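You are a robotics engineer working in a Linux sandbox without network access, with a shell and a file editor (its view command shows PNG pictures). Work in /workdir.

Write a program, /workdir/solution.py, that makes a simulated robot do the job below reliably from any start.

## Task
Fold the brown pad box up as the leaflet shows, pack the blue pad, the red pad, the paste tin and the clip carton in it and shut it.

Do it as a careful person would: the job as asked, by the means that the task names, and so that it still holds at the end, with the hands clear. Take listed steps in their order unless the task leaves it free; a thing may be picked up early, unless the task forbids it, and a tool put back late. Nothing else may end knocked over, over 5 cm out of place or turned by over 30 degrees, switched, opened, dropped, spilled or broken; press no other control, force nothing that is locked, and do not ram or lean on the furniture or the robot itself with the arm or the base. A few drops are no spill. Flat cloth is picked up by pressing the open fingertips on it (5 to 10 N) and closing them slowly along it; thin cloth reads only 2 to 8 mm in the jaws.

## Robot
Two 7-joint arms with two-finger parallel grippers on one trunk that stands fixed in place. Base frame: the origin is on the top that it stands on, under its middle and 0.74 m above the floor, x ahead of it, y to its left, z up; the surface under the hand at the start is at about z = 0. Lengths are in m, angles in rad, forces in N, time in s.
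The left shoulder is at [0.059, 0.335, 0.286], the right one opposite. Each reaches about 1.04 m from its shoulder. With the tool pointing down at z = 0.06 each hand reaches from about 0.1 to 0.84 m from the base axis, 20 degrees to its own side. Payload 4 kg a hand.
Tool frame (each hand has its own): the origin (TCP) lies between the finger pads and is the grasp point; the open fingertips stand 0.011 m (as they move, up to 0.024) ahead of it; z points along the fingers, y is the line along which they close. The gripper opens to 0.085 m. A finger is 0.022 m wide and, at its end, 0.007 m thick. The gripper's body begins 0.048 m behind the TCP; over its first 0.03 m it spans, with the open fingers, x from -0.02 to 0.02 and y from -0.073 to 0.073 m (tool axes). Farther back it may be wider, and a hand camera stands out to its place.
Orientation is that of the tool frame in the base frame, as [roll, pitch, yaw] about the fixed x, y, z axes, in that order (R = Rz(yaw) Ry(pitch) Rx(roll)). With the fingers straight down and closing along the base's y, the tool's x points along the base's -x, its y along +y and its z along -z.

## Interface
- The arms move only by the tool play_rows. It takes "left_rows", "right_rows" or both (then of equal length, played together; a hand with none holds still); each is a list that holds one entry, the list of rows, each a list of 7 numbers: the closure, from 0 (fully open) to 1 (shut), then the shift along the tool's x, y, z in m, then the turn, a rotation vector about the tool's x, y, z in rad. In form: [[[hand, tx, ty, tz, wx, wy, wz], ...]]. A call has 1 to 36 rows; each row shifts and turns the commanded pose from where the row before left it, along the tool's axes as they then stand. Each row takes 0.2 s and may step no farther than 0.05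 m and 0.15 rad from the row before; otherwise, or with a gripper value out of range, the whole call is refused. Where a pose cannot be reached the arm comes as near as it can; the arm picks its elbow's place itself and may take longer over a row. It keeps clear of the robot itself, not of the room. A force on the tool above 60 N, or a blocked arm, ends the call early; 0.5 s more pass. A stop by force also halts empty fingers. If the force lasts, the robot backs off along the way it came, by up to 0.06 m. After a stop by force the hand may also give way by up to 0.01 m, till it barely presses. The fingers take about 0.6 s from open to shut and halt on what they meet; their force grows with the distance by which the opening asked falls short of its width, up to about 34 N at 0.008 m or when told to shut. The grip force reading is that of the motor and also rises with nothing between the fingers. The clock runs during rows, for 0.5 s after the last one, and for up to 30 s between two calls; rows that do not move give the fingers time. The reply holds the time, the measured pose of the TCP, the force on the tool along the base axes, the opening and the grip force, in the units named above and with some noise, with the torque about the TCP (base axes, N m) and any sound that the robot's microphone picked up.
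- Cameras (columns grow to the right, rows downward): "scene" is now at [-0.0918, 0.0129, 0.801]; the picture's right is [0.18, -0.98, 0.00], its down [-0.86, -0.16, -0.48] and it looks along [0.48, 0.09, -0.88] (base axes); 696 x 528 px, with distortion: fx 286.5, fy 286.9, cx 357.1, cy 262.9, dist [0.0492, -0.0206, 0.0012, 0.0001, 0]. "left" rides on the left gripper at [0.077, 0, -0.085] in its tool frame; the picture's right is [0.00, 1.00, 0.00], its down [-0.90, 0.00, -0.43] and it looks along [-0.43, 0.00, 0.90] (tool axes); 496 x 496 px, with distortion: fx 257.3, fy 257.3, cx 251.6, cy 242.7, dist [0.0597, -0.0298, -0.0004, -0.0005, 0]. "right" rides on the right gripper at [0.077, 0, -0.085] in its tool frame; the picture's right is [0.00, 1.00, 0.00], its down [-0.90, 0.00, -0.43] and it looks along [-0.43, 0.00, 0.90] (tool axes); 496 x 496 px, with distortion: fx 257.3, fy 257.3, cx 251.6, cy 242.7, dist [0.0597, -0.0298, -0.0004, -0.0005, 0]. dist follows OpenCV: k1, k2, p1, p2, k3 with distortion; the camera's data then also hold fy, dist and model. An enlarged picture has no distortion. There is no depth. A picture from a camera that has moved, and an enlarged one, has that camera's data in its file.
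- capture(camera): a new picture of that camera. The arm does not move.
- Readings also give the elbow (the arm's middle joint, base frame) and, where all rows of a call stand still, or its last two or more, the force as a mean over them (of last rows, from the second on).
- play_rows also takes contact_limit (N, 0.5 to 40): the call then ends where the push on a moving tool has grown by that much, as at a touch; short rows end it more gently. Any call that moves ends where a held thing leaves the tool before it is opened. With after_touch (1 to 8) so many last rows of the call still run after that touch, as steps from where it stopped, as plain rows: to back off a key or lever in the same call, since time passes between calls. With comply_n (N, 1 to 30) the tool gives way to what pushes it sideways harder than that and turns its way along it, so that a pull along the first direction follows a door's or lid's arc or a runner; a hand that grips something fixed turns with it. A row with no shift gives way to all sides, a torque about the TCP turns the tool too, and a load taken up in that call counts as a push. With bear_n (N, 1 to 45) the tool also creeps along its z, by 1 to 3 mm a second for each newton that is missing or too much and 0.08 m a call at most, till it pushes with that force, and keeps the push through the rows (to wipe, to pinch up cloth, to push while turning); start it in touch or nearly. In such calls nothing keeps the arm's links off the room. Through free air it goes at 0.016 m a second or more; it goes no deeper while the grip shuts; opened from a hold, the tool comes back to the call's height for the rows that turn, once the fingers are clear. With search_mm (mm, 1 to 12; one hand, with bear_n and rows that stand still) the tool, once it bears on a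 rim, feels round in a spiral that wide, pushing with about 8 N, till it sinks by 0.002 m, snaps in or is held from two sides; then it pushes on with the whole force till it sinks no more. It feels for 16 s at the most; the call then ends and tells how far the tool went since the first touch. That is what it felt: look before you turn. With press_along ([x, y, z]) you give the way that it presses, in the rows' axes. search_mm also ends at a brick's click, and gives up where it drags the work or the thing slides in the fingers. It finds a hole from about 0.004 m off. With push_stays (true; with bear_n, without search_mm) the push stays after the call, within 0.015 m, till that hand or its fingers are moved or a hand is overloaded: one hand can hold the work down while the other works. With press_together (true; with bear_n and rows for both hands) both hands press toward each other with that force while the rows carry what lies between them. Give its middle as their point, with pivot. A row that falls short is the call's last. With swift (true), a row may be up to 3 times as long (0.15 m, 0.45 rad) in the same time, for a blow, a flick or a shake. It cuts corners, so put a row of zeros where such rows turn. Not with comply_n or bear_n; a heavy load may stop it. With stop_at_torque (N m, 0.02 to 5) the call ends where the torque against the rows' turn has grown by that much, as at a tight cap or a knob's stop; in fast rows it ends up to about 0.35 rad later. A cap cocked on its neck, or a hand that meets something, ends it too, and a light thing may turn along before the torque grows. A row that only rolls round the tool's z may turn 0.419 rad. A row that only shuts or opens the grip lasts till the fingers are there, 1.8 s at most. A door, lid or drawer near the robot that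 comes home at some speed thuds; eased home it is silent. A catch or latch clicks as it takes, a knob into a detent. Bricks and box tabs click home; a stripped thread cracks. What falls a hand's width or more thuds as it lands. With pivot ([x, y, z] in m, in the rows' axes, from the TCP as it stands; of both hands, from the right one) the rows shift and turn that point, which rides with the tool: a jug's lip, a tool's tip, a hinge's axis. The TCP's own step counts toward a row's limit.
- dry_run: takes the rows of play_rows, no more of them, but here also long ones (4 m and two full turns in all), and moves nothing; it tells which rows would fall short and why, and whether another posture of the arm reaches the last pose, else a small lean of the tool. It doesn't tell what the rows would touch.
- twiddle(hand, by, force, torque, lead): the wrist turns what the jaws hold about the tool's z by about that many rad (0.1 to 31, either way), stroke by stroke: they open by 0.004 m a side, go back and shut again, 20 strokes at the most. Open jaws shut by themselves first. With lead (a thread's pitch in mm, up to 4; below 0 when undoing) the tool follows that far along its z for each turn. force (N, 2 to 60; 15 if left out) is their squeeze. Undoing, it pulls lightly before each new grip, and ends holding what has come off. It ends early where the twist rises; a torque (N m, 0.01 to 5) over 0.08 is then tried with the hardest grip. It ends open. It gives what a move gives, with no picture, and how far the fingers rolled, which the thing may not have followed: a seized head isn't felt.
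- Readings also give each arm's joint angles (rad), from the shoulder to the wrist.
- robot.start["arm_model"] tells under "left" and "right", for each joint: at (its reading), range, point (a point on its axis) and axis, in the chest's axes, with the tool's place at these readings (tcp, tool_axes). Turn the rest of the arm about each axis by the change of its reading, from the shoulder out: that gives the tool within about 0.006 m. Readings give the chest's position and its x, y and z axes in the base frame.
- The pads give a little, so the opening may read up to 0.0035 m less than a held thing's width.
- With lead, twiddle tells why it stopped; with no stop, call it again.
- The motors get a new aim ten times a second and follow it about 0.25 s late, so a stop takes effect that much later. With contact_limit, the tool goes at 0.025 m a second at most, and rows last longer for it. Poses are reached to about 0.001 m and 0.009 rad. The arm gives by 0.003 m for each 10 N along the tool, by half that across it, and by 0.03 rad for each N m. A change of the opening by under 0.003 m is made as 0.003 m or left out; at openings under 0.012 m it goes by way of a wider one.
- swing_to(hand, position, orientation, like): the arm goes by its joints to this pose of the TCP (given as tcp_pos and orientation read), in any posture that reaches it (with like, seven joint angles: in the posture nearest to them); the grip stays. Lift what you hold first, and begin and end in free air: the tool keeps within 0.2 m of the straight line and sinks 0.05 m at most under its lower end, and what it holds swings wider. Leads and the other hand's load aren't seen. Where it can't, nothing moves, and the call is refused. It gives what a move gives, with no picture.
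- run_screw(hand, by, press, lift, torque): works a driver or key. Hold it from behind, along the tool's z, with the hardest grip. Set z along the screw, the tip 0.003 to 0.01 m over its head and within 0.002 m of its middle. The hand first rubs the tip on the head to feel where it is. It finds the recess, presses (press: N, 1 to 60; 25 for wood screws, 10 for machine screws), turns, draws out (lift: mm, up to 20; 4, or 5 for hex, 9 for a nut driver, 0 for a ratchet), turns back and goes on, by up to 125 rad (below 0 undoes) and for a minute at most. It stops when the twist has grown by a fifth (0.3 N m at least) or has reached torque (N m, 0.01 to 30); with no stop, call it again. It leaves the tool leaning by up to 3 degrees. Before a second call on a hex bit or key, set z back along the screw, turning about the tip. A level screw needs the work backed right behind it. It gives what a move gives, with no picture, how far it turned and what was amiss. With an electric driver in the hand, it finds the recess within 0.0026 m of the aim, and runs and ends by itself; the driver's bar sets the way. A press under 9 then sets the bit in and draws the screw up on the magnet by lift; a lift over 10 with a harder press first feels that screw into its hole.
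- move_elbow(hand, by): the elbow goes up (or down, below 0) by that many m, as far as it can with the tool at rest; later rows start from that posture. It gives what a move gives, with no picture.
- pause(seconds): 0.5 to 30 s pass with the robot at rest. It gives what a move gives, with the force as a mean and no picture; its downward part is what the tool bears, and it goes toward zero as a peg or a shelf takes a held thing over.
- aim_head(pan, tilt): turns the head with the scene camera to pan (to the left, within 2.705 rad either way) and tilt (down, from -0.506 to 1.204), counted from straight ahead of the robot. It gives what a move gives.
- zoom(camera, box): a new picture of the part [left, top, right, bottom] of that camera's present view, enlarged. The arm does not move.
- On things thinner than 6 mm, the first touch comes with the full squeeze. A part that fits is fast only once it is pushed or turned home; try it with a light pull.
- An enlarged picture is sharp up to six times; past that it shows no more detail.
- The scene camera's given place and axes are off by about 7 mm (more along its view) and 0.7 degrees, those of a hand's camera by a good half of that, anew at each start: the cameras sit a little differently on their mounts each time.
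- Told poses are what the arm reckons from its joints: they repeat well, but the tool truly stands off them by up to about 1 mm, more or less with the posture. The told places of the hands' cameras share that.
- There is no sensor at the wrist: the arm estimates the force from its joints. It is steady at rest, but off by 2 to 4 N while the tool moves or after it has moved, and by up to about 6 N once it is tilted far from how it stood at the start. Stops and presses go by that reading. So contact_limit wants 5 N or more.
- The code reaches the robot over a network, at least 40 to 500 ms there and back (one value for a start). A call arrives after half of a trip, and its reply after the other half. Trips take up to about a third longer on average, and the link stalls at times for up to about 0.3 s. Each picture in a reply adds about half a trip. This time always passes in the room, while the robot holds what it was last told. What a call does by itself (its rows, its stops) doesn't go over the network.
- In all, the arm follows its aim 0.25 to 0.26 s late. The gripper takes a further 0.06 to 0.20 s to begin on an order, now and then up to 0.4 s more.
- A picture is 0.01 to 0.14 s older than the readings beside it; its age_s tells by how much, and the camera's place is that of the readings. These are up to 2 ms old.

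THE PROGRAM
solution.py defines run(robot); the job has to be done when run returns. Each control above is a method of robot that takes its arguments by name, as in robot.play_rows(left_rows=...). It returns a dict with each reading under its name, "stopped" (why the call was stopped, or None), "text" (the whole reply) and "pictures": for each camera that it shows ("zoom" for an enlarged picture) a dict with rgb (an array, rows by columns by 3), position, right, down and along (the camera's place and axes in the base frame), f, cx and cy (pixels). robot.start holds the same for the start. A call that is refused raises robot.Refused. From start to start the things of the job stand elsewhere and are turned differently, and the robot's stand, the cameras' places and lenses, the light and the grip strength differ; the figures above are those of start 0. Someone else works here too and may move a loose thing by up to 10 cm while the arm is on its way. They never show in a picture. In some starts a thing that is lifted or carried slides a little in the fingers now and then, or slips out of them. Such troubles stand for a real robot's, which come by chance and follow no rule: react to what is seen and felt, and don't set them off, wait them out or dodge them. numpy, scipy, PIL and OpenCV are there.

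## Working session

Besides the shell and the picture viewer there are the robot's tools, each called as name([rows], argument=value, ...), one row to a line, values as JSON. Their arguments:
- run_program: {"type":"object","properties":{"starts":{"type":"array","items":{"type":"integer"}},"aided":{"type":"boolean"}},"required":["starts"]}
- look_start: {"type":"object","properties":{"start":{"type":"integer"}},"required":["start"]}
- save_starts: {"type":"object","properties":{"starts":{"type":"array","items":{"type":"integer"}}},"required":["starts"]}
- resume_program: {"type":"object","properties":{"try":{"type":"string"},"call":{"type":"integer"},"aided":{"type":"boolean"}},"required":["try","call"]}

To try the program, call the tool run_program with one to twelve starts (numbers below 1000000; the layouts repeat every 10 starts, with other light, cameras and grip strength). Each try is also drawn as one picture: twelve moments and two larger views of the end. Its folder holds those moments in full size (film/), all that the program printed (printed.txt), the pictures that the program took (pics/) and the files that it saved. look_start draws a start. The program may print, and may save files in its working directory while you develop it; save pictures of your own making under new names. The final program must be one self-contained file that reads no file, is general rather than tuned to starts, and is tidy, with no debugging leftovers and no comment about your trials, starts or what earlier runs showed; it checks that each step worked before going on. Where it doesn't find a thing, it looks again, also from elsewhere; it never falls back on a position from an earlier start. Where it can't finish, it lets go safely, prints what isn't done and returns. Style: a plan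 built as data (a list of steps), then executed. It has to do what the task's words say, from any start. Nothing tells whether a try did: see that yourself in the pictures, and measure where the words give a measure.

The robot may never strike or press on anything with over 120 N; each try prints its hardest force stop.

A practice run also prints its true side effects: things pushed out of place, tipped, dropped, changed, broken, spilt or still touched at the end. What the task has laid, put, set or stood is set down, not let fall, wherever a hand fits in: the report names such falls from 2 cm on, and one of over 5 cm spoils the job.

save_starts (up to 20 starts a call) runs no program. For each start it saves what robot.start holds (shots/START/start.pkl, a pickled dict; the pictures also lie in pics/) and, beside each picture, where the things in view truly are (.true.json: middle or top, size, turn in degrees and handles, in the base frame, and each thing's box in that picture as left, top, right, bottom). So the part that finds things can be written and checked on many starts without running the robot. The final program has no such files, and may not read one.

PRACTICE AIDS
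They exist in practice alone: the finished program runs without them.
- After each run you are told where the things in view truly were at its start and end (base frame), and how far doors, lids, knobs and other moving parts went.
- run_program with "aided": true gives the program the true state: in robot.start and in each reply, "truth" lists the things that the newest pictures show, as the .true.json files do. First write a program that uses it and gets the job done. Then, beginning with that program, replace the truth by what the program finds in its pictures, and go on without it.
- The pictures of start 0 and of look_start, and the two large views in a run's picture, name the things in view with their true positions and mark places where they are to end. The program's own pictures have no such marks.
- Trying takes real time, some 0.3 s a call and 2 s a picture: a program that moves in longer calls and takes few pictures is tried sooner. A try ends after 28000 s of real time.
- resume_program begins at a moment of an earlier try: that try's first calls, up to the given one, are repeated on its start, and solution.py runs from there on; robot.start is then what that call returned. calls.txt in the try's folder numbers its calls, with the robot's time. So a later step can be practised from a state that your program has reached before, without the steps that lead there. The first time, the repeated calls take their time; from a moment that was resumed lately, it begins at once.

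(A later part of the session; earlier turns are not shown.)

```bash
cd /workdir/src; cat c_rig.py x_dev.py
```

```text
# ---------------------------------------------------------------- moving the arms

class Rig:
    """The robot, with the poses that its hands were last told to take."""

    def __init__(self, robot):
        self.robot = robot
        self.reading = robot.start
        chest = np.array(robot.start["chest position"])
        self.arms = {hand: Arm(robot.start["arm_model"][hand], chest) for hand in HANDS}
        self.aim = {hand: self.measured(hand) for hand in HANDS}
        self.random = np.random.default_rng(0)

    def call(self, control, **arguments):
        reply = getattr(self.robot, control)(**arguments)
        if "left_tcp_pos" in reply:
            self.reading = reply
        return reply

    def measured(self, hand):
        axes = Rotation.from_euler("xyz", self.reading[hand + "_orientation"]).as_matrix()
        opening = float(np.clip(self.reading[hand + "_gripper_width"], 0, FULL_OPENING))
        return Pose(np.array(self.reading[hand + "_tcp_pos"], float), axes, opening * (opening > 0.002))

    def force(self, hand):
        return np.array(self.reading[hand + "_contact_force"], float)

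    def joints(self, hand):
        return np.array(self.reading[hand + "_joint angles"], float)

    def body(self, hand):
        return self.arms[hand].spheres(self.joints(hand), self.aim[hand].opening)

    def lag(self, hand):
        """How far the hand stands from where it was sent."""
        return self.measured(hand).at - self.aim[hand].at

    @staticmethod
    def between(start, poses, step):
        """The poses with others put in, so that each is one row from the one before."""
        path = []
        for pose in poses:
            spin = Rotation.from_matrix(start.axes.T @ pose.axes).as_rotvec()
            count = max(1, int(np.ceil(max(norm(pose.at - start.at) / step, norm(spin) / 0.14))))
            for f in np.arange(1, count + 1) / count:
                path.append(Pose(start.at + (pose.at - start.at) * f,
                                 start.axes @ Rotation.from_rotvec(spin * f).as_matrix(),
                                 start.opening + (pose.opening - start.opening) * f))
            start = pose
        return path

    @staticmethod
    def rows(start, path):
        return [[[closure(b.opening), *map(float, (b.at - a.at) @ a.axes),
                  *map(float, Rotation.from_matrix(a.axes.T @ b.axes).as_rotvec())]
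                 for a, b in zip([start] + path, path)]]

    def play(self, poses, step=0.04, **options):
        """Take each hand through its poses; tells whether that ran to its end."""
        paths = {hand: self.between(self.aim[hand], list(poses[hand]), step) for hand in poses}
        length = max(map(len, paths.values()))
        for first in range(0, length, 36):
            parts = {hand: (path + path[-1:] * length)[first:min(first + 36, length)] for hand, path in paths.items()}
            rows = {hand + "_rows": self.rows(self.aim[hand], part) for hand, part in parts.items()}
            stopped = self.call("play_rows", **rows, **options)["stopped"]
            for hand, part in parts.items():
                self.aim[hand] = self.measured(hand)._replace(opening=part[-1].opening) if stopped else part[-1]
            if stopped:
                return False
        return True

    def move(self, hand, *poses, **options):
        return self.play({hand: poses}, **options)

    def shift(self, hand, by, **options):
        return self.move(hand, self.aim[hand]._replace(at=self.aim[hand].at + by), **options)

    def grip(self, hand, opening):
        if abs(opening - self.aim[hand].opening) > 0.001:
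            self.move(hand, self.aim[hand]._replace(opening=opening))

    def reaches(self, hand, poses):
        """Whether the arm can follow these poses from the posture that it has."""
        reply = self.robot.dry_run(**{hand + "_rows": self.rows(self.aim[hand], list(poses))})
        return "fall short" not in reply["text"]

    def rise(self, hand):
        pose = hovering(self.aim[hand])
        if pose.at[2] > self.aim[hand].at[2] + 0.005:
            self.move(hand, pose)

    def clearance(self, hand, joints, obstacles):
        """The room round an arm that travels through these postures."""
        arm, other = self.arms[hand], self.arms[OTHER[hand]]
        centres, radii = arm.spheres(joints, self.aim[hand].opening)
        n = len(radii) - len(LINK_RADII)
        upper = np.stack([centres[..., n, :], centres[..., n + 2, :], centres[..., n + 4, :]], -2)
        folded = norm(centres[..., :n, None, :] - upper[..., None, :, :], axis=-1).min(-1) - radii[:n] - LINK_RADII[0]
        return np.min([to_capsules(centres, radii, MAST + [other.column]),
                       to_capsules(centres[..., :n, :], radii[:n], [arm.column]), folded.min(-1),
                       gap(centres, radii, *self.body(OTHER[hand])), (centres[..., 2] - radii).min(-1) - 0.05,
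                       gap(centres[..., :n, :], radii[:n], obstacles[obstacles[:, 2] > 0.045], 0.005)], 0)

    def route(self, hand, goal, obstacles):
        """Postures to pass through on a clear way to the goal, or None."""
        arm, start = self.arms[hand], self.joints(hand)
        at_start, at_goal = self.clearance(hand, np.array([start, goal]), obstacles)
        if at_goal < -0.012:
            return None
        for stops, count, scatter in ((0, 1, 0), (1, 60, 0.25), (1, 150, 0.5), (2, 200, 0.4), (2, 400, 0.7)):
            mix = np.sort(self.random.uniform(0, 1, (count, stops, 7)), 1)
            vias = start + (goal - start) * mix + self.random.normal(0, scatter, mix.shape) * [1, .6, 1, .6, 1, 1, 1]
            vias = np.clip(vias - [0, scatter / 2, 0, 0, 0, 0, 0], arm.low + 0.1, arm.high - 0.1)
            corners = np.concatenate([np.tile(start, (count, 1, 1)), vias, np.tile(goal, (count, 1, 1))], 1)
            legs = np.diff(corners, axis=1)
            good = np.arange(count)
            for samples in (4, 24):
                joints = corners[good, :-1, None] + legs[good, :, None] * np.linspace(0, 1, samples + 2)[1:-1, None]
                wanted = np.minimum(at_start + 0.04 * np.abs(joints - start).max(-1),
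                                    at_goal + 0.04 * np.abs(joints - goal).max(-1))
                room = self.clearance(hand, joints, obstacles) - np.minimum(wanted, 0.025) + 0.006
                good = good[room.min((1, 2)) > 0]
                if not len(good):
                    break
            else:
                return corners[good[norm(legs[good], axis=-1).sum(1).argmin()], 1:]
        return None

    def swing(self, hand, goal, pose=None, halvings=3):
        """Go straight by the joints, in hops short enough for swing_to to take the same way."""
        arm, start = self.arms[hand], self.joints(hand)
        tcp, axes, _, _ = arm.forward(np.linspace(start, goal, 12))
        direct = to_segment(tcp, tcp[0], tcp[-1] + 1e-6).max() < 0.14 and tcp[:, 2].min() > tcp[[0, -1], 2].min() - 0.03
        if direct or not halvings:
            end = pose or Pose(tcp[-1], axes[-1], 0)
            try:
                reply = self.call("swing_to", hand=hand, position=end.at.tolist(), like=goal.tolist(),
                                  orientation=Rotation.from_matrix(end.axes).as_euler("xyz").tolist())
            except self.robot.Refused:
                print('    room', self.clearance(hand, np.array([start, goal]), np.zeros((0, 3))), start, goal)  #D
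                if not halvings:
                    return False
            else:
                end = self.measured(hand) if reply["stopped"] else end
                self.aim[hand] = end._replace(opening=self.aim[hand].opening)
                return not reply["stopped"]
        return self.swing(hand, (start + goal) / 2, None, halvings - 1) and self.swing(hand, goal, pose, halvings - 1)

    def travel(self, hand, pose, joints, obstacles):
        """Bring a hand through free air to a pose, in the posture given."""
        self.rise(hand)
        if np.abs(joints - self.joints(hand)).max() < 0.03:
            return self.move(hand, pose._replace(opening=self.aim[hand].opening))
        route = self.route(hand, joints, obstacles)
        return (route is not None and all(self.swing(hand, via) for via in route[:-1])
                and self.swing(hand, route[-1], pose))

    def park(self, hand, obstacles):
        """Take a hand up and out to its own side."""
        shoulder = self.arms[hand].shoulder
        at = shoulder + [0.36, 0.16 * np.sign(shoulder[1]), 0.0]
        options = [Option([Pose(at, tool_axes(-UP, level(a)), 0.0)], 0, None) for a in np.arange(8) * np.pi / 4]
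        return any(self.travel(hand, way.option.keys[0], way.joints, obstacles)
                   for way in ways(self.arms, hand, options, [], self.joints(hand))[:3])

    def take_places(self, wanted, obstacles):
        """Bring each hand over the start of its way, in an order that keeps them apart."""
        waiting = list(wanted)
        for attempt in range(3):
            for way in waiting + waiting[:1]:
                if any(way is other for other in waiting) and self.travel(way.hand, way.option.keys[0], way.joints, obstacles):
                    waiting = [other for other in waiting if other is not way]
            if not waiting:
                return True
            blocker = OTHER[waiting[attempt % len(waiting)].hand]
            self.park(blocker, obstacles)
            waiting += [way for way in wanted if way.hand == blocker and all(way is not other for other in waiting)]
        return False

    def bear(self, hand, push, idle=None):
        """Lower a hand that stands on or just over the work till it presses with about that force."""
        depth = 0.004 + push / 5000 if idle is None else 0.002
        idle = self.force(hand)[2] if idle is None else idle
        for _ in range(5):
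            self.shift(hand, -UP * depth, step=0.004)
            missing = push - (self.force(hand)[2] - idle)
            if missing < 0.12 * push:
                return True
            depth = min(missing / 2600, 0.006)
        return False


np.set_printoptions(precision=3, suppress=True, linewidth=170)
import time
NAMES = {'front': 'front wall', 'rim': 'wall top', 'inner': 'inner wall', 'back': 'back wall', 'lid': 'lid', 'tuck': 'lid flap'}
for a_, b_ in (('left', 'right'), ('right', 'left')):
    NAMES.update({a_ + ' side': b_ + ' side', a_ + ' front ear': b_ + ' front ear', a_ + ' back ear': b_ + ' back ear', a_ + ' wing': b_ + ' lid wing'})
TRUTH = {}
KNOWN = {}
MUTE = set()
TRAY = {'front': 89, 'rim': 82, 'inner': 97, 'left side': 90, 'right side': 90, 'left front ear': 90, 'right front ear': 90, 'left back ear': 77, 'right back ear': 77}
class Spy:
    def __init__(s, robot):
        s._r = robot; s.Refused = robot.Refused; s.start = dict(robot.start); s.calls = 0; s.t = robot.start['t']
        if 'arm_model' not in s.start: s.start['arm_model'] = MODEL; s.start['chest position'] = [0, 0, 0.2858]
        s.note(s.start)
    def note(s, r):
        for t in r.get('truth', []) or []: TRUTH[t['name'].replace('brown pad box ', '')] = t
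        if r.get('stopped'): print('   STOP', r['stopped'])
        if 't' in r: s.t = r['t']
        for l in r.get('text', '').split('\n'):
            if l and not l.startswith(('t:', 'left_', 'right_', 'chest', 'head', 'every row', 'stopped in', 'stops so far')) and 'fall short' not in l and 'joints allow' not in l and l != 'taken' and 'of its own' not in l: print('    >>', l[:150])
        return r
    def __getattr__(s, k):
        f = getattr(s._r, k)
        def g(**kw):
            s.calls += 1
            try: r = s.note(f(**kw))
            except s.Refused as e: print('   refused', k, e); raise
            if k == 'swing_to':
                d = np.abs(np.array(r[kw['hand'] + '_joint angles']) - kw['like']).max()
                if d > 0.15: print('   swing off like by %.2f' % d, np.array(r[kw['hand'] + '_joint angles']), np.array(kw['like']))
            if k == 'dry_run' and 'fall short' in r['text']: print('   dry', r['text'][:260])
            return r
        return g
def true_box():
    t = TRUTH['brown pad box']; a = rad(t['yaw'] - 90)
    if 'left side' in TRUTH and 'right side' in TRUTH:
        l, r = np.array(TRUTH['right side']['pivot']), np.array(TRUTH['left side']['pivot'])
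        b = np.arctan2(l[1] - r[1], l[0] - r[0]) - np.pi / 2
        if abs(wrap(2 * (b - a))) < rad(3): a = b
    return Box([*t['centre'][:2], a], dict(KNOWN, **{k: TRUTH[n]['now'] for k, n in NAMES.items() if n in TRUTH}))
def true_things():
    out = [np.zeros((0, 3))]
    for k in ('blue pad', 'red pad', 'paste tin', 'clip carton', 'pad kit board'):
        if k in TRUTH:
            t = TRUTH[k]; w, h = np.array(t['size'][:2]) / 2
            p = fill([(-w, -h), (w, -h), (w, h), (-w, h)], 0.025)
            out.append(np.column_stack([p, np.full(len(p), t['size'][2] / 2)]) @ turn(UP, rad(t['yaw'])).T + t['centre'])
    return np.vstack(out)
SHORT = {'front': 'F', 'rim': 'R', 'inner': 'I', 'back': 'B', 'lid': 'L', 'tuck': 'T', 'left side': 'lS', 'right side': 'rS', 'left front ear': 'lfe', 'right front ear': 'rfe', 'left back ear': 'lbe', 'right back ear': 'rbe', 'left wing': 'lW', 'right wing': 'rW'}
def show(rig, hand, what):
    b = true_box(); R = b.frame()[0]
    print('  %-7s' % what, ' '.join('%s%.0f' % (s, b.folds[k]) for k, s in SHORT.items() if abs(b.folds[k]) > 1 and k not in MUTE), '| lag', np.round(rig.lag(hand) @ R * 1e3).astype(int), 'F', np.round(rig.force(hand) @ R).astype(int),
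          'w%.0f' % (rig.measured(hand).opening * 1e3), '| %.3f %.3f %.0f t%s' % (*b.place[:2], np.rad2deg(b.place[2]), TRUTH['brown pad box']['tilt']), '#%d %.0fs' % (rig.robot.calls, rig.robot.t))
```

```bash
cd /workdir/src; cat d_strokes.py
```

```text
# ---------------------------------------------------------------- strokes of the fingers

def half_span(axes, way):
    """How far the tip of the shut fingers extends from its middle along a direction."""
    return FINGER_HALF_WIDTH * abs(axes[:, 0] @ way) + FINGER_THICKNESS * abs(axes[:, 1] @ way)


def stylus(point, axes, *normals):
    """Shut fingers whose tip rests against the planes through a point that have these normals."""
    middle = point + sum(normal * half_span(axes, normal) for normal in normals)
    return Pose(middle - axes[:, 2] * SHUT_REACH, axes, 0.0)


def free_leans(leans, count=8, cameras=4):
    """(penalty, orientation) for fingers that may lean and face any way."""
    for lean in leans:
        for toward in np.arange(count if lean else 1) * 2 * np.pi / count:
            for camera in np.arange(cameras) * 2 * np.pi / cameras:
                yield (lean / 40) ** 2, leaning(level(toward), lean, level(toward + camera))


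def square_leans(out, sideways, outward, cameras=(0, 1, 2, 3)):
    """(penalty, orientation) for fingers that keep one face square to a level direction."""
    along = np.cross(UP, out)
    for side, radial, camera in itertools.product(sideways, outward, cameras):
        axes = turn(out, rad(side)) @ leaning(out, radial, turn(UP, camera * np.pi / 2) @ out)
        yield (side / 40) ** 2 + (radial / 20) ** 2, axes


class Stroke:
    """Something that one hand does to the box. Its options are given in the box's own frame."""

    moving = ()   # the panels that it moves
    result = {}   # the folds that it leaves
    holds = ()    # (v, u) spots where the other hand may hold the box down meanwhile

    def choices(self):
        """(penalty, orientation, place) for each way of doing it."""
        raise NotImplementedError

    def keys(self, box, axes, place):
        """The poses that stand for the whole stroke."""
        raise NotImplementedError

    def stages(self):
        """The folds at each key pose."""
        raise NotImplementedError

    def twist(self, place, spots):
        """A penalty for each spot, by how readily the box would turn when held there."""
        return norm(spots, axis=1) * 3

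    def options(self, box):
        heading = box.frame()[0]
        found = []
        for penalty, axes, place in self.choices():
            keys = self.keys(box, heading @ axes, place)
            found.append(Option([hovering(keys[0])] + keys, penalty, (axes, place)))
        return found

    def obstacles(self, box, things):
        stages = [box] + [box.folded(stage) for stage in self.stages()]
        return [(np.vstack([stage.standing(self.moving), things]), k > 0) for k, stage in enumerate(stages)]

    def swept(self, box):
        return np.vstack([box.folded(stage).standing() for stage in [{}] + self.stages()])


class Hold(Stroke):
    """Shut fingers that press the box on the bench."""

    def __init__(self, spots, swept):
        self.spots, self.around = spots, swept

    def choices(self):
        return [(penalty, axes, spot) for penalty, axes in free_leans((0, 15, 28, 40)) for spot in self.spots]

    def keys(self, box, axes, place):
        return [stylus(box.at(*place, CARD), axes, UP)]

    def obstacles(self, box, things):
        return [(np.vstack([box.standing(), things]), False), (np.vstack([self.around, things]), False)]


def grid(vs, us):
    return list(itertools.product(vs, us))


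BASE_SPOTS = grid((-0.04, 0, 0.035), (-0.07, -0.035, 0, 0.035, 0.07))
LID_SPOTS = grid((-0.145, -0.18), (-0.09, -0.06, -0.02, 0.02, 0.06, 0.09))
TUCK_SPOTS = grid((-0.16, -0.175), (-0.08, -0.04, 0, 0.04, 0.08))
STIFFNESS = np.array([1500.0, 2600.0])  # of the arm at the fingertip, level and upright, N/m
SIDEWAYS = (0, 15, -15, 28, -28, 40, -40)


class Crease(Stroke):
    """Take a flat flap up by its edge and fold it past upright, so that it keeps a set."""

    def __init__(self, flap, length, places, over, holds, carried=(), press=0, edge=13):
        self.flap, self.length, self.places, self.over, self.holds = flap, length, places, over, holds
        self.press, self.edge = press, edge
        self.moving = (flap, *carried)
        self.outside = 0.008
        self.result = {flap: 0.6 * (over - 19)}

    def choices(self):
        out = np.array([*PANELS[self.flap].out, 0.0])
        return [(penalty + 0.3 * (camera % 2), axes, place) for camera in range(4) for place in self.places
                for penalty, axes in square_leans(out, SIDEWAYS, (0, -10), [camera])]

    def twist(self, place, spots):
        panel = PANELS[self.flap]
        return (((spots - panel.hinge) @ [-panel.out[1], panel.out[0]] - place) / 0.055) ** 2

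    def line(self, box, place):
        """A point under the hinge and the direction from it to the flap's edge."""
        panel = PANELS[self.flap]
        out = box.way(*panel.out)
        return box.at(*panel.hinge) + np.cross(UP, out) * place, out

    def tip(self, box, axes, place, s, z):
        hinge, out = self.line(box, place)
        return stylus(hinge + out * s + UP * z, axes, out, UP)

    @staticmethod
    def under(radius, degrees):
        """(s, z) of a point on the flap's outer face."""
        c, s = np.cos(rad(degrees)), np.sin(rad(degrees))
        return radius * c + CARD / 2 * s, CARD / 2 + radius * s - CARD / 2 * c

    def lifting(self, push, degrees):
        """Where to send the tip so that it pushes along the flap and carries its edge by friction."""
        c, s = np.cos(rad(degrees)), np.sin(rad(degrees))
        along = push * np.interp(degrees, (35, 60), (1, 0.6))
        across = 0.35 * self.edge * np.interp(degrees, (0, 12, 35, 60), (0.2, 1, 1, 0.7))
        return self.under(self.length, degrees) + (along * np.array([-c, -s]) + across * np.array([-s, c])) / STIFFNESS

    def folding(self):
        """The tip comes again from below the raised edge and pushes the flap over."""
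        depth = self.length * np.sin(rad(22)) - 0.004
        path = [(self.length + self.outside - 0.004, z) for z in (self.lifting(self.edge, 60)[1], 0.003)]
        path += [np.subtract(self.under(self.length - 0.003, a), (0, depth)) for a in range(22, 60, 7)]
        return path + self.tipping()

    def tipping(self):
        angles = np.linspace(80, self.over, 9)
        return [self.under(self.length * np.interp(a, (110, 140), (0.6, 0.9)), a) for a in angles]

    def leaving(self):
        return self.tipping()[::-2] + [(0.03, 0.7 * self.length)]

    def keys(self, box, axes, place):
        spots = [(self.length + self.outside, 0), self.under(0.7 * self.length, 60), self.folding()[-1]]
        return [self.tip(box, axes, place, *spot) for spot in spots]

    def stages(self):
        return [{}, {self.flap: 60}, {self.flap: self.over}]


class Lift(Crease):
    """Only take the edge up, far enough for a finger to get under it later."""

    def folding(self):
        return [(self.length + self.outside - 0.004, self.lifting(self.edge, 60)[1])]

    def leaving(self):
        return self.folding()

    def keys(self, box, axes, place):
        return [self.tip(box, axes, place, *spot) for spot in ((self.length + self.outside, 0), self.lifting(self.edge, 60))]

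    def stages(self):
        return [{}, {self.flap: 60}]


class Ear(Stroke):
    """Sweep an ear round its hinge, well past square."""

    holds = BASE_SPOTS
    back, over = -58, 150

    def __init__(self, ear):
        self.ear = ear
        self.moving = (ear,)
        self.result = {ear: 78}

    def choices(self):
        return [(penalty, axes, None) for penalty, axes in free_leans((0, 12, 24, 34))]

    def against(self, box, axes, degrees, off=0.0):
        panel = PANELS[self.ear]
        box = box.folded({self.ear: degrees})
        spot = box.at(panel.hinge[0] + 0.034 * panel.out[0], np.sign(panel.hinge[1]) * 0.1575, 0, self.ear)
        normal, down, depth = box.way(0, 0, -1, self.ear), axes[:, 2], 0.022
        across = normal - down * (normal @ down)
        beside = (half_span(axes, normal) + depth * max(-normal @ down, 0) + off) / (across @ across)
        return stylus(spot + across * beside + down * depth, axes)

    def keys(self, box, axes, place):
        return [self.against(box, axes, self.back, 0.004)] + [self.against(box, axes, a) for a in (10, 80, self.over)]

    def stages(self):
        return [{}, {self.ear: 10}, {self.ear: 80}, {self.ear: self.over}]


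class Raise(Stroke):
    """Pinch a standing flap and draw the wall that carries it up by it."""

    def __init__(self, wall, flap, bent, grip, over, lean, holds, moving):
        self.wall, self.flap, self.bent, self.grip, self.over, self.lean = wall, flap, bent, grip, over, lean
        self.holds, self.moving = holds, moving

    def choices(self):
        return [(penalty, axes, place) for place in (0, 0.03, -0.03, 0.06, -0.06)
                for penalty, axes in square_leans(np.array([1.0, 0, 0]), SIDEWAYS[:5], (0,), (1, 3))]

    def twist(self, place, spots):
        return ((spots[:, 1] - place) / 0.12) ** 2 + np.abs(spots[:, 0] - PANELS[self.wall].hinge[0]) * 8

    def folds(self, angle):
        return {self.wall: angle, self.bent: 90 - angle * (1 - self.lean / self.over)}

    def pinching(self, box, axes, place, angle, opening=0.0):
        start, now = (box.folded(self.folds(a)) for a in (0, angle))
        axes = now.frame(self.flap)[0] @ start.frame(self.flap)[0].T @ axes
        return Pose(now.at(self.grip, place, CARD / 2, self.flap) - axes[:, 2] * SHUT_REACH, axes, opening)

    def keys(self, box, axes, place):
        return [self.pinching(box, axes, place, 0, 0.045)] + [self.pinching(box, axes, place, a) for a in (self.over / 2, self.over)]

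    def stages(self):
        return [self.folds(a) for a in (0, self.over / 2, self.over)]


LID_PARTS = ("back", "lid", "tuck", "left wing", "right wing")


class RaiseBack(Stroke):
    """Pinch a wing and draw the lid and the back wall up by it."""

    moving, holds, over = LID_PARTS, BASE_SPOTS, 100

    def choices(self):
        return [((lean + 38) ** 2 / 400, axes, side) for side in (1, -1) for lean in (-45, -35, -25)
                for _, axes in square_leans(np.array([0, 1.0, 0]), (lean,), (0,), (1, 3))]

    def twist(self, place, spots):
        return ((spots[:, 1] - 0.05 * place) / 0.12) ** 2 + (spots[:, 0] + 0.064) * 8

    def folds(self, angle):
        return {"back": angle, "lid": -0.16 * angle, "left wing": 97, "right wing": 97}

    def pinching(self, box, axes, place, angle, opening=0.0):
        start, now = (box.folded(self.folds(a)) for a in (0, angle))
        axes = now.frame("lid")[0] @ start.frame("lid")[0].T @ turn(box.way(place, 0), rad(8)) @ axes
        return Pose(now.at(-0.175, place * 0.1123, 0.019, "lid") - axes[:, 2] * SHUT_REACH, axes, opening)

    def keys(self, box, axes, place):
        return [self.pinching(box, axes, place, 0, 0.045)] + [self.pinching(box, axes, place, a) for a in (self.over / 2, self.over)]

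    def stages(self):
        return [self.folds(a) for a in (0, self.over / 2, self.over)]


def edge_on(point, axes, toward, normal):
    """Shut fingers that touch a face at a point, with that edge of their tip that lies toward a direction."""
    across = unit(toward - axes[:, 2] * (toward @ axes[:, 2]))
    middle = -across * half_span(axes, across)
    middle = middle + normal * (half_span(axes, normal) - middle @ normal)
    return Pose(point + middle - axes[:, 2] * SHUT_REACH, axes, 0.0)


class Close(Stroke):
    """Shut fingers push the lid up and over from behind, then back the rear wall."""

    moving = LID_PARTS
    ajar = 62

    def choices(self):
        return [(penalty + 4 * abs(place), axes, place) for place in (0, 0.025, -0.025)
                for penalty, axes in square_leans(np.array([-1.0, 0, 0]), SIDEWAYS[:5], (0, 10), (0, 2))]

    @staticmethod
    def behind(box, axes, place, angle, off=0.0):
        """The tip behind the lid, which stands at that angle from flat."""
        box = box.folded({"back": min(angle, 90), "lid": max(angle - 90, 0)})
        ahead = box.way(1, 0)
        if angle < 90:
            return stylus(box.at(-0.2255, place, 0, "lid") - UP * 0.014 - ahead * off, axes, -ahead, UP)
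        spot = box.at(np.interp(angle, (90, 110, 150), (-0.21, -0.205, -0.165)), place, -off, "lid")
        return edge_on(spot, axes, ahead, box.way(0, 0, -1, "lid"))

    @staticmethod
    def backing(box, axes, place, z, off=0.0):
        return stylus(box.at(-0.0655 - off, place, z), axes, box.way(-1, 0), UP)

    def keys(self, box, axes, place):
        start = box.folds["back"] + box.folds["lid"] - 8
        return ([self.behind(box, axes, place, *a) for a in ((start, 0.015), (90,), (90 + self.ajar,))]
                + [self.backing(box, axes, place, 0.028)])

    def stages(self):
        return [{}, {"back": 90}, {"back": 90, "lid": self.ajar}, {"back": 90, "lid": 90}]


class Tuck(Stroke):
    """Shut fingers keep the tray from sliding, then fold the tuck in behind the front wall and press the lid home."""

    moving = LID_PARTS + ("front", "rim", "inner")

    def choices(self):
        return [(penalty / 4 + 4 * abs(place), axes, place) for place in (0, 0.025, -0.025)
                for penalty, axes in square_leans(np.array([1.0, 0, 0]), SIDEWAYS[:3], (30,), (1, 3))]

    @staticmethod
    def stopping(box, axes, place, off=0.0):
        return edge_on(box.at(0.0655 + off, place, 0.025), axes, box.way(-1, 0), box.way(1, 0))

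    @staticmethod
    def astride(box, axes, point, front, opening=0.032):
        """Open fingers with the inner edge of the front or the rear one's tip at a point."""
        ahead = axes[:, 1] * np.sign(axes[:, 1] @ box.way(1, 0))
        return Pose(point - ahead * (front - 0.5) * opening - axes[:, 2] * reach(opening), axes, opening)

    def on_tuck(self, box, axes, place, lid, tuck, off=0.0):
        box = box.folded({"back": 90, "lid": lid, "tuck": tuck})
        slant = FINGER_HALF_WIDTH * abs(axes[:, 0] @ box.way(0, 0, 1, "tuck"))
        return self.astride(box, axes, box.at(-0.2425, place, -off - slant, "tuck"), 1)

    def on_lid(self, box, axes, place, off=0.0, lean=0):
        axes = turn(box.way(0, 1), rad(lean - 30)) @ axes
        return self.astride(box, axes, box.at(0.032, place, 0.046 + off + FINGER_HALF_WIDTH * abs(axes[2, 0])), 0)

    def keys(self, box, axes, place):
        return [self.stopping(box, axes, place), self.on_tuck(box, axes, place, Close.ajar, 45), self.on_lid(box, axes, place, 0, -8)]

    def stages(self):
        return [{}, {}, {}]


class Pack(Stroke):
    """Take a thing from above and set it down in the tray."""

    def __init__(self, thing, width, across, spot):
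        self.thing, self.width, self.across, self.spot = thing, width, across, spot

    def options(self, box):
        found = []
        at, heading = self.thing
        for pick, put in itertools.product((0, np.pi), (0, np.pi)):
            a = heading + self.across + pick + np.pi / 2
            b = box.place[2] + np.pi / 2 + self.across + put + np.pi / 2
            if abs(wrap(b - a)) > 2.0:
                continue
            ahead = reach(self.width)
            take = Pose(at + UP * (ahead + 0.002), tool_axes(-UP, level(a)), min(self.width + 0.02, FULL_OPENING))
            leave = Pose(box.at(*self.spot, CARD + ahead + 0.002), tool_axes(-UP, level(b)), self.width)
            found.append(Option([hovering(take), take, hovering(leave, 0.056), leave], 0, None))
        return found


def straddle(box, axes, place, v, z, opening):
    """Fingers with the back of the inner one's tip at (v, z), its pad facing the front wall."""
    front = axes[:, 1] * np.sign(axes[:, 1] @ box.way(1, 0))
    tip = box.at(v, place, z + FINGER_HALF_WIDTH * abs(axes[2, 0]))
    return Pose(tip + front * (FINGER_THICKNESS + opening / 2) - axes[:, 2] * reach(opening), axes, opening)


class Pinch(Stroke):
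    """One finger holds the front wall up while the other rolls the inner wall over the ears and home."""

    moving = ("front", "rim", "inner")
    holds = grid((-0.045, -0.02), (-0.085, -0.06, -0.03, 0, 0.03, 0.06, 0.085))
    result = dict.fromkeys(moving + ("left side", "right side", "left front ear", "right front ear"), 90)
    # (v, z) of the outer fingertip, outward lean, opening
    path = [(0.118, 0.022, 36, 0.085), (0.085, 0.03, 36, 0.085), (0.064, 0.037, 36, 0.085), (0.064, 0.037, 36, 0.043),
            (0.064, 0.034, 22, 0.038), (0.064, 0.028, 7, 0.033), (0.064, 0.018, 0, 0.029), (0.0645, 0.006, 0, 0.029)]

    def choices(self):
        return [(penalty + abs(place), axes, place) for place in (0, 0.03, -0.03)
                for penalty, axes in square_leans(np.array([1.0, 0, 0]), SIDEWAYS[:5], (0,), (1, 3))]

    @staticmethod
    def pose(box, axes, place, v, z, lean, opening):
        axes = turn(box.way(0, 1), rad(lean)) @ axes
        front = axes[:, 1] * np.sign(axes[:, 1] @ box.way(1, 0))
        return Pose(box.at(v, place, z) - front * opening / 2 - axes[:, 2] * reach(opening), axes, opening)

    def keys(self, box, axes, place):
        return [self.pose(box, axes, place, *self.path[k]) for k in (0, 2, 5, 7)]

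    def stages(self):
        return [{}, {"front": 90}, {"front": 90, "rim": 100}, self.result]


class Roll(Stroke):
    """One finger rolls the inner wall over the ears and down; the other then pinches the double wall home."""

    moving = ("front", "rim", "inner")
    holds = grid((-0.045, -0.02), (-0.085, -0.06, -0.03, 0, 0.03, 0.06, 0.085))
    result = dict.fromkeys(moving + ("left side", "right side", "left front ear", "right front ear"), 90)
    over = [(0.12, 0.02), (0.085, 0.025), (0.068, 0.03), (0.066, 0.045), (0.056, 0.056), (0.04, 0.058), (0.03, 0.054), (0.026, 0.046), (0.026, 0.036), (0.029, 0.026), (0.034, 0.018), (0.04, 0.012), (0.046, 0.011)]

    def choices(self):
        return [(penalty + abs(place), axes, place) for place in (0, 0.03, -0.03)
                for penalty, axes in square_leans(np.array([1.0, 0, 0]), SIDEWAYS[:5], (0, 10), (1, 3))]

    def keys(self, box, axes, place):
        spots = [(*self.over[0], 0), (*self.over[3], 0), (0.035, 0.04, 0.06), (0.055, 0.018, 0.01)]
        return [straddle(box, axes, place, *spot) for spot in spots]

    def stages(self):
        return [{}, {"front": 90, "rim": 25, "inner": 25}, {"front": 90, "rim": 90}, self.result]
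```

```bash
cd /workdir/src; cat e_job.py m1.py m2.py m3.py m4.py mk.sh; cat ../dev/fake.py; cat ../dev/vis.py
```

```text
class Job:
    def __init__(self, robot):
        self.rig = Rig(robot)
        self.holder = None
        self.look()

    def look(self):
        self.box, self.things = true_box(), true_things()

    def plan(self, stroke, box, count=1):
        rig, found = self.rig, []
        options, obstacles = stroke.options(box), stroke.obstacles(box, self.things)
        workers = {hand: ways(rig.arms, hand, options, obstacles, rig.joints(hand)) for hand in HANDS}
        if not any(workers.values()):
            return []
        hold = Hold(stroke.holds, stroke.swept(box))
        options, obstacles = hold.options(box), hold.obstacles(box, self.things)
        for hand in HANDS:
            if workers[hand]:
                helpers = ways(rig.arms, OTHER[hand], options, obstacles, rig.joints(OTHER[hand]))
                found += pairs(workers[hand], helpers[:300] + helpers[300::max(1, len(helpers) // 300)], stroke.twist, count)
        return sorted(found, key=lambda pair: pair[0])[:count]

    def begin(self, stroke):
        rig = self.rig
        t0 = time.time()
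        found = self.plan(stroke, self.box, 4)
        print(type(stroke).__name__, stroke.moving[0], 'plan %.1fs' % (time.time() - t0), ['%.1f' % f[0] for f in found])
        for cost, worker, helper in found:
            print('  ', *['%s z%s x%s %s c%.1f' % (w.hand, w.option.detail[0][:, 2].round(2), w.option.detail[0][:, 0].round(1), w.option.detail[1], w.cost) for w in (worker, helper)])
            for hand in HANDS:
                rig.rise(hand)
            if not rig.take_places([helper, worker], np.vstack([self.box.standing(), self.things])):
                print('   no way'); continue
            rig.play({w.hand: [w.option.keys[0]] for w in (worker, helper)})
            if rig.reaches(helper.hand, helper.option.keys[1:]) and rig.reaches(worker.hand, worker.option.keys[1:]):
                self.look()
                pose = Hold.keys(None, self.box, self.box.frame()[0] @ helper.option.detail[0], helper.option.detail[1])[0]
                rig.move(helper.hand, pose._replace(at=pose.at + UP * 0.012), pose._replace(at=pose.at + UP * 0.002))
                rig.bear(helper.hand, stroke.push); show(rig, helper.hand, 'held')
                return worker.hand, self.box.frame()[0] @ worker.option.detail[0], worker.option.detail[1]
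        raise Failed("no way")

    def crease(self, stroke):
        rig = self.rig
        stroke.push = 40
        hand, axes, place = self.begin(stroke)
        box, length = self.box, stroke.length
        out = stroke.line(box, place)[1]
        def tips(spots): return [stroke.tip(box, axes, place, s + extra, z) for s, z in spots]
        extra = 0
        for push in stroke.edge * np.array([1, 1.25, 1.5]):
            extra = 0
            rig.move(hand, *tips([(length + stroke.outside, 0.014), (length + stroke.outside, 0.003), (length + 0.007, -0.003), (length, -0.003)] + [(length - push / 1500, -0.003)] * 2))
            show(rig, hand, 'touch')
            gave = rig.lag(hand) @ out - push / 1500
            extra = gave
            for angles in ((2, 2), (3, 3), (9, 15), (21, 27, 33)):
                rig.move(hand, *tips([stroke.lifting(push, a) for a in angles])); show(rig, hand, 'a%d' % angles[-1])
                felt = rig.force(hand) @ (out * np.cos(rad(angles[-1])) + UP * np.sin(rad(angles[-1])))
                if felt < 0.3 * push: break
                extra -= np.clip((push - felt) / 1800, -0.002, 0.004)
            else:
                rig.move(hand, *tips([stroke.lifting(push, a) for a in (40, 47, 54, 60)])); show(rig, hand, 'lifted')
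                extra = gave
                break
            rig.shift(hand, UP * 0.006); self.look(); box = self.box
        else:
            raise Failed('lift')
        rig.move(hand, *tips(stroke.folding()[:2])); show(rig, hand, 'free'); idle = rig.force(hand)[2]
        if len(stroke.folding()) > 2:
            rig.move(hand, *tips(stroke.folding()[2:])); show(rig, hand, 'over')
        if stroke.press:
            rig.bear(hand, stroke.press, idle); show(rig, hand, 'pressed')
        rig.move(hand, *tips(stroke.leaving())); rig.rise(hand); show(rig, hand, 'rest')
        self.look()

    def ear(self, stroke):
        rig = self.rig
        stroke.push = 28
        hand, axes, place = self.begin(stroke)
        box = self.box
        rig.move(hand, stroke.against(box, axes, stroke.back, 0.004), *[stroke.against(box, axes, a) for a in np.linspace(-45, 40, 6)]); show(rig, hand, 'half')
        rig.move(hand, *[stroke.against(box, axes, a) for a in np.linspace(55, stroke.over, 8)]); show(rig, hand, 'over')
        rig.move(hand, *[stroke.against(box, axes, a) for a in (125, 100, 75)], stroke.against(box, axes, 70, 0.004)); rig.rise(hand); show(rig, hand, 'rest')
        self.look()

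    def lift_front(self, stroke):
        rig = self.rig
        stroke.push = 35
        hand, axes, place = self.begin(stroke)
        box = self.box
        rig.move(hand, stroke.pinching(box, axes, place, 0, 0.045)); show(rig, hand, 'round')
        rig.move(hand, *[stroke.pinching(box, axes, place, 0, w) for w in (0.03, 0.015, 0.005, 0, 0, 0)]); show(rig, hand, 'pinched')
        for part in np.linspace(0, stroke.over, 13)[1:].reshape(4, 3):
            rig.move(hand, *[stroke.pinching(box, axes, place, a) for a in part]); show(rig, hand, 'F%d' % part[-1])
        rig.move(hand, *[stroke.pinching(box, axes, place, a) for a in np.linspace(0.9, 0.6, 4) * stroke.over]); show(rig, hand, 'back')
        rig.grip(hand, 0.04); show(rig, hand, 'open')
        rig.shift(hand, -rig.aim[hand].axes[:, 2] * 0.04); rig.rise(hand); show(rig, hand, 'rest')
        self.look()

    def roll(self, stroke):
        rig = self.rig
        stroke.push = 35
        hand, axes, place = self.begin(stroke)
        box = self.box
        for spot in stroke.over + [(0.03, 0.02), (0.02, 0.04), (0.0, 0.06)]:
            rig.move(hand, straddle(box, axes, place, *spot, 0), step=0.006); show(rig, hand, str(spot))
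            if rig.force(hand)[2] > 30: break
        rig.rise(hand); show(rig, hand, 'rest')
        self.look()

    def pinch(self, stroke):
        rig = self.rig
        stroke.push = 30
        hand, axes, place = self.begin(stroke)
        box = self.box
        last = stroke.path[0]
        for spot in stroke.path:
            rig.move(hand, *[stroke.pose(box, axes, place, *p) for p in np.linspace(last, spot, 7)]); show(rig, hand, str(spot))
            last = spot
        for w in (0.022, 0.016, 0.01):
            rig.move(hand, *[stroke.pose(box, axes, place, 0.0655, 0.006, 0, w)] * 3); show(rig, hand, 'w%.3f' % w)
        rig.grip(hand, 0); rig.move(hand, rig.aim[hand]); show(rig, hand, 'shut')
        for lean in (5, 10, 15, 0):
            if rig.measured(hand).opening < 0.012: break
            rig.move(hand, *[stroke.pose(box, axes, place, 0.0655, 0.006, lean, rig.measured(hand).opening)._replace(opening=0)] * 3); show(rig, hand, 'lean%d' % lean)
        rig.grip(hand, 0.035); show(rig, hand, 'open'); rig.rise(hand); show(rig, hand, 'rest')
        self.look()

    def solo(self, hand, options, obstacles):
        rig = self.rig
        for way in sorted([w for h in ([hand] if hand else HANDS) for w in ways(rig.arms, h, options, obstacles, rig.joints(h))], key=lambda w: w.cost)[:4]:
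            if rig.take_places([way], np.vstack([self.box.standing(), self.things])):
                rig.move(way.hand, way.option.keys[0])
                return way
        raise Failed('solo')

    def slide(self, place):
        rig = self.rig
        def pose(box, axes, w): 
            axes = box.frame()[0] @ axes
            return Pose(box.at(0.061, 0, 0.022) - axes[:, 2] * SHUT_REACH, axes, w)
        there = self.box.moved(place)
        options = [Option([hovering(pose(self.box, a, 0.04)), pose(self.box, a, 0.04), pose(there, a, 0.0)], p, a) for p, a in square_leans(np.array([1.0, 0, 0]), (0,), (0,), (1, 3))]
        way = self.solo(None, options, [])
        hand = way.hand
        rig.move(hand, way.option.keys[1]); rig.grip(hand, 0); show(rig, hand, 'grip')
        rig.move(hand, way.option.keys[2], step=0.015); show(rig, hand, 'slid')
        rig.grip(hand, 0.04); rig.rise(hand); self.look()

    def pack(self, name, width, across, spot):
        rig = self.rig
        t = TRUTH[name]
        stroke = Pack((np.array([*t['centre'][:2], 0.012]), rad(t['yaw'])), width, across, spot)
        way = self.solo(None, stroke.options(self.box), [])
        hand = way.hand
        hover, take, over, leave = way.option.keys
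        rig.move(hand, take); idle = rig.call('pause', seconds=0.5)[hand + '_contact_force']
        rig.grip(hand, 0); show(rig, hand, 'grip')
        rig.move(hand, hovering(take._replace(opening=width), 0.056)._replace(opening=0), step=0.015); print('weight', np.array(rig.call('pause', seconds=0.5)[hand + '_contact_force']) - idle)
        rig.move(hand, over._replace(opening=0), step=0.02); show(rig, hand, 'over')
        rig.move(hand, leave._replace(opening=0), step=0.01); show(rig, hand, 'down')
        rig.grip(hand, width + 0.008); rig.rise(hand); self.look()
        t = TRUTH[name]
        print(name, self.box.local(np.array(t['centre'])), t['yaw'], t['tilt'])

    def shut(self):
        rig, box = self.rig, self.box
        close, tuck = Close(), Tuck()
        rear = [o._replace(keys=[hovering(o.keys[1], 0.17)] + o.keys[1:]) for o in close.options(box)]
        front = tuck.options(box)
        found = []
        for hand in HANDS:
            backs, fronts = ways(rig.arms, hand, rear, [], rig.joints(hand)), ways(rig.arms, OTHER[hand], front, [], rig.joints(OTHER[hand]))
            for a in backs[:40]:
                for b in fronts[:40]:
                    room = min(gap(a.centres[i], a.radii, b.centres[j], b.radii) for i, j in ((3, 1), (3, 2), (4, 2), (4, 3)))
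                    found.append((a.cost + b.cost + tightness(room - 0.01) + 20 * abs(a.option.detail[1] - b.option.detail[1]), a, b, room))
        found.sort(key=lambda f: f[0])
        cost, a, b, room = found[0]
        print(cost, room, *['%s z%s x%s %s c%.1f' % (w.hand, w.option.detail[0][:, 2].round(2), w.option.detail[0][:, 0].round(1), w.option.detail[1], w.cost) for w in (a, b)])
        if not rig.take_places([a, b], box.standing()): raise Failed('places')
        rig.play({w.hand: [w.option.keys[0]] for w in (a, b)})
        A, B = a.hand, b.hand
        pa, pb = [(box.frame()[0] @ w.option.detail[0], w.option.detail[1]) for w in (a, b)]
        start = box.folds['back'] + box.folds['lid'] - 8
        rig.move(B, hovering(tuck.stopping(box, *pb, 0.01)), tuck.stopping(box, *pb, 0.01), tuck.stopping(box, *pb)); show(rig, B, 'stop')
        rig.move(A, close.behind(box, *pa, start, 0.015)); show(rig, A, 'behind')
        for part in ((start, 60), (60, 90), (90, 120), (120, 140), (140, 90 + close.ajar)):
            rig.move(A, *[close.behind(box, *pa, x) for x in np.linspace(*part, 6)]); show(rig, A, 'phi%d' % part[1])
            if part[1] == 120: rig.move(B, tuck.stopping(box, *pb, 0.06))
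        self.look(); box = self.box
        t0 = box.folds['tuck']
        over = tuck.on_tuck(box, *pb, close.ajar, t0, 0.012)
        out = tuck.stopping(box, *pb, 0.06)
        rig.move(B, out, out._replace(at=np.append(out.at[:2], over.at[2])), over, tuck.on_tuck(box, *pb, close.ajar + 2, t0 + 10), step=0.015); show(rig, B, 'on tuck')
        rig.move(A, close.behind(box, *pa, 90 + close.ajar, 0.008), close.backing(box, *pa, 0.08, 0.015), close.backing(box, *pa, 0.028, 0.015), step=0.02); show(rig, A, 'off lid')
        rig.move(A, close.backing(box, *pa, 0.028, -0.003), step=0.005); show(rig, A, 'backed')
        for lid, t, off in ((64, 70, -0.002), (65, 85, -0.004), (66, 98, -0.006), (70, 99, -0.006), (75, 97, -0.006)):
            rig.move(B, tuck.on_tuck(box, *pb, lid, t, off), step=0.004); show(rig, B, 'L%dT%d' % (lid, t))
        for z, lean in ((0.018, 20), (0.012, 10), (0.006, 0), (0.0, -8), (-0.004, -12)):
            rig.move(B, tuck.on_lid(box, *pb, z, lean), step=0.004); show(rig, B, 'z%.3f' % z)
        rig.shift(A, box.way(-0.02, 0), step=0.004); show(rig, A, 'off')
        rig.shift(B, UP * 0.03, step=0.005); show(rig, B, 'up'); rig.shift(B, UP * 0.08)
        for k in range(3):
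            rig.call('pause', seconds=10); show(rig, B, 'wait')
def run(robot):
    robot = Spy(robot); robot.capture(camera='scene')
    job = Job(robot)
    first = abs(job.box.place[0] - 0.308) < 0.002
    for s in ('left', 'right'):
        job.crease(Crease(s + ' side', 0.042, (0, 0.04, -0.04), 145, BASE_SPOTS, (s + ' front ear', s + ' back ear'), 25 if first else 36))
    for s in ('left front', 'left back', 'right front', 'right back'):
        job.ear(Ear(s + ' ear'))
    job.crease(Crease("rim", 0.047, (0, 0.03, -0.03), 128 if first else 170, BASE_SPOTS, ("front", "inner")))
    job.lift_front(Raise())
    if first: job.roll(Roll())
    job.pinch(Pinch())
    for h in HANDS: job.rig.park(h, job.box.standing())
    robot.zoom(camera='scene', box=[310,200,460,340])
def run(robot):
    KNOWN.update(TRAY); MUTE.update(TRAY); MUTE.remove('left back ear'); MUTE.remove('right back ear')
    robot = Spy(robot); robot.capture(camera='scene'); robot.capture(camera='left'); robot.capture(camera='right')
    job = Job(robot)
    job.crease(Crease('tuck', 0.0345, (0, 0.04, -0.04, 0.075, -0.075), 105, TUCK_SPOTS, (), 0, 21))
    job.lift_front(RaiseBack())
    for h in HANDS: job.rig.park(h, job.box.standing())
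    job.pack('blue pad', 0.045, np.pi / 2, (-0.027, -0.051))
    job.pack('red pad', 0.045, np.pi / 2, (-0.027, 0.051))
    job.pack('clip carton', 0.07, 0, (0.022, -0.035))
    job.pack('paste tin', 0.044, 0, (0.022, 0.055))
    job.shut(Shut())
    for h in HANDS: job.rig.park(h, job.box.standing())
    robot.zoom(camera='scene', box=[310,170,460,320])
def run(robot):
    KNOWN.update(TRAY); MUTE.update(TRAY); MUTE.update(['left wing', 'right wing']); KNOWN.update({'back': 33, 'lid': 4, 'tuck': 41, 'left wing': 97, 'right wing': 97})
    robot = Spy(robot); robot.capture(camera='scene'); robot.capture(camera='left'); robot.capture(camera='right')
    job = Job(robot)
    job.shut()
    for h in HANDS: job.rig.park(h, job.box.standing())
    robot.zoom(camera='scene', box=[310,170,460,320])
def run(robot):
    KNOWN.update(TRAY); MUTE.update(TRAY); MUTE.update(['left wing', 'right wing']); KNOWN.update({'back': 88, 'lid': 79, 'tuck': 104, 'left wing': 97, 'right wing': 97})
    robot = Spy(robot); robot.capture(camera='scene'); robot.capture(camera='left'); robot.capture(camera='right')
    job = Job(robot); rig, box = job.rig, job.box
    A, B = sorted(HANDS, key=lambda h: box.local(rig.aim[h].at)[0])
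    show(rig, B, 'start')
    rig.shift(B, box.way(0.001, 0)); show(rig, B, 'relax')
    axes = rig.aim[A].axes
    rig.move(A, Close.backing(box, axes, 0, 0.028, 0.006), Close.backing(box, axes, 0, 0.075, 0.006), stylus(box.at(-0.01, 0, 0.075), axes, UP), stylus(box.at(-0.01, 0, 0.056), axes, UP)); show(rig, A, 'over')
    rig.shift(B, box.way(0.03, 0, 0.005)); show(rig, B, 'away')
    for z in (0.051, 0.046, 0.043):
        rig.move(A, stylus(box.at(-0.01, 0, z), axes, UP), step=0.004); show(rig, A, 'z%.3f' % z)
    rig.shift(A, UP * 0.01, step=0.003); show(rig, A, 'up')
    rig.shift(A, UP * 0.1); show(rig, A, 'up')
    for k in range(3):
        rig.call('pause', seconds=10); show(rig, B, 'wait')
    for h in HANDS: job.rig.park(h, job.box.standing())
    robot.zoom(camera='scene', box=[310,170,460,320])
cd /workdir/src; cat a_geom.py b_arm.py c_rig.py d_strokes.py ../dev/model.py x_dev.py e_job.py $1.py > ../solution.py; python3 -m py_compile ../solution.py; date
"""kinematic stand-in for offline checks"""
import pickle, json, sys, importlib.util, numpy as np
from scipy.spatial.transform import Rotation
def load():
    spec=importlib.util.spec_from_file_location('sol','/workdir/solution.py'); m=importlib.util.module_from_spec(spec); spec.loader.exec_module(m); return m
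def start(n):
    s=pickle.load(open(f'/workdir/shots/{n}/start.pkl','rb')); T={}
    for c in ('left','right','scene'):
        for t in json.load(open(f'/workdir/shots/{n}/pics/000_{c}.true.json'))['things']: T[t['name']]=t
    s['truth']=list(T.values()); return s
class Fake:
    class Refused(Exception): pass
    def __init__(s,n): s.start=start(n)
import json, cv2, numpy as np
def load(path):
    d=json.load(open(path.replace('.png','.json'))); d={k:(np.array(v) if isinstance(v,list) else v) for k,v in d.items()}
    d['rgb']=cv2.imread(path)[:,:,::-1].copy(); return d
def project(pic,P):
    P=np.asarray(P,float)-pic['position']; z=P@pic['along']; x=(P@pic['right'])/z; y=(P@pic['down'])/z
    if pic.get('dist') is not None:
        k1,k2,p1,p2,k3=pic['dist']; r=x*x+y*y; s=1+k1*r+k2*r*r+k3*r**3
        x,y=x*s+2*p1*x*y+p2*(r+2*x*x), y*s+p1*(r+2*y*y)+2*p2*x*y
    return np.stack([pic['f']*x+pic['cx'],pic.get('fy',pic['f'])*y+pic['cy']],-1)
def ray(pic,uv):
    K=np.array([[pic['f'],0,pic['cx']],[0,pic.get('fy',pic['f']),pic['cy']],[0,0,1]])
    n=cv2.undistortPoints(np.array(uv,float).reshape(-1,1,2),K,pic.get('dist')).reshape(-1,2)
    d=n[:,:1]*pic['right']+n[:,1:]*pic['down']+pic['along']; return d/np.linalg.norm(d,axis=1,keepdims=True)
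def ortho(pic,o,ex,ey,xr,yr,res):
    xs=np.arange(xr[0],xr[1],res); ys=np.arange(yr[0],yr[1],res); X,Y=np.meshgrid(xs,ys)
    P=np.asarray(o)+X[...,None]*ex+Y[...,None]*ey; uv=project(pic,P).astype(np.float32)
    return cv2.remap(pic['rgb'],uv[...,0],uv[...,1],cv2.INTER_CUBIC)
```

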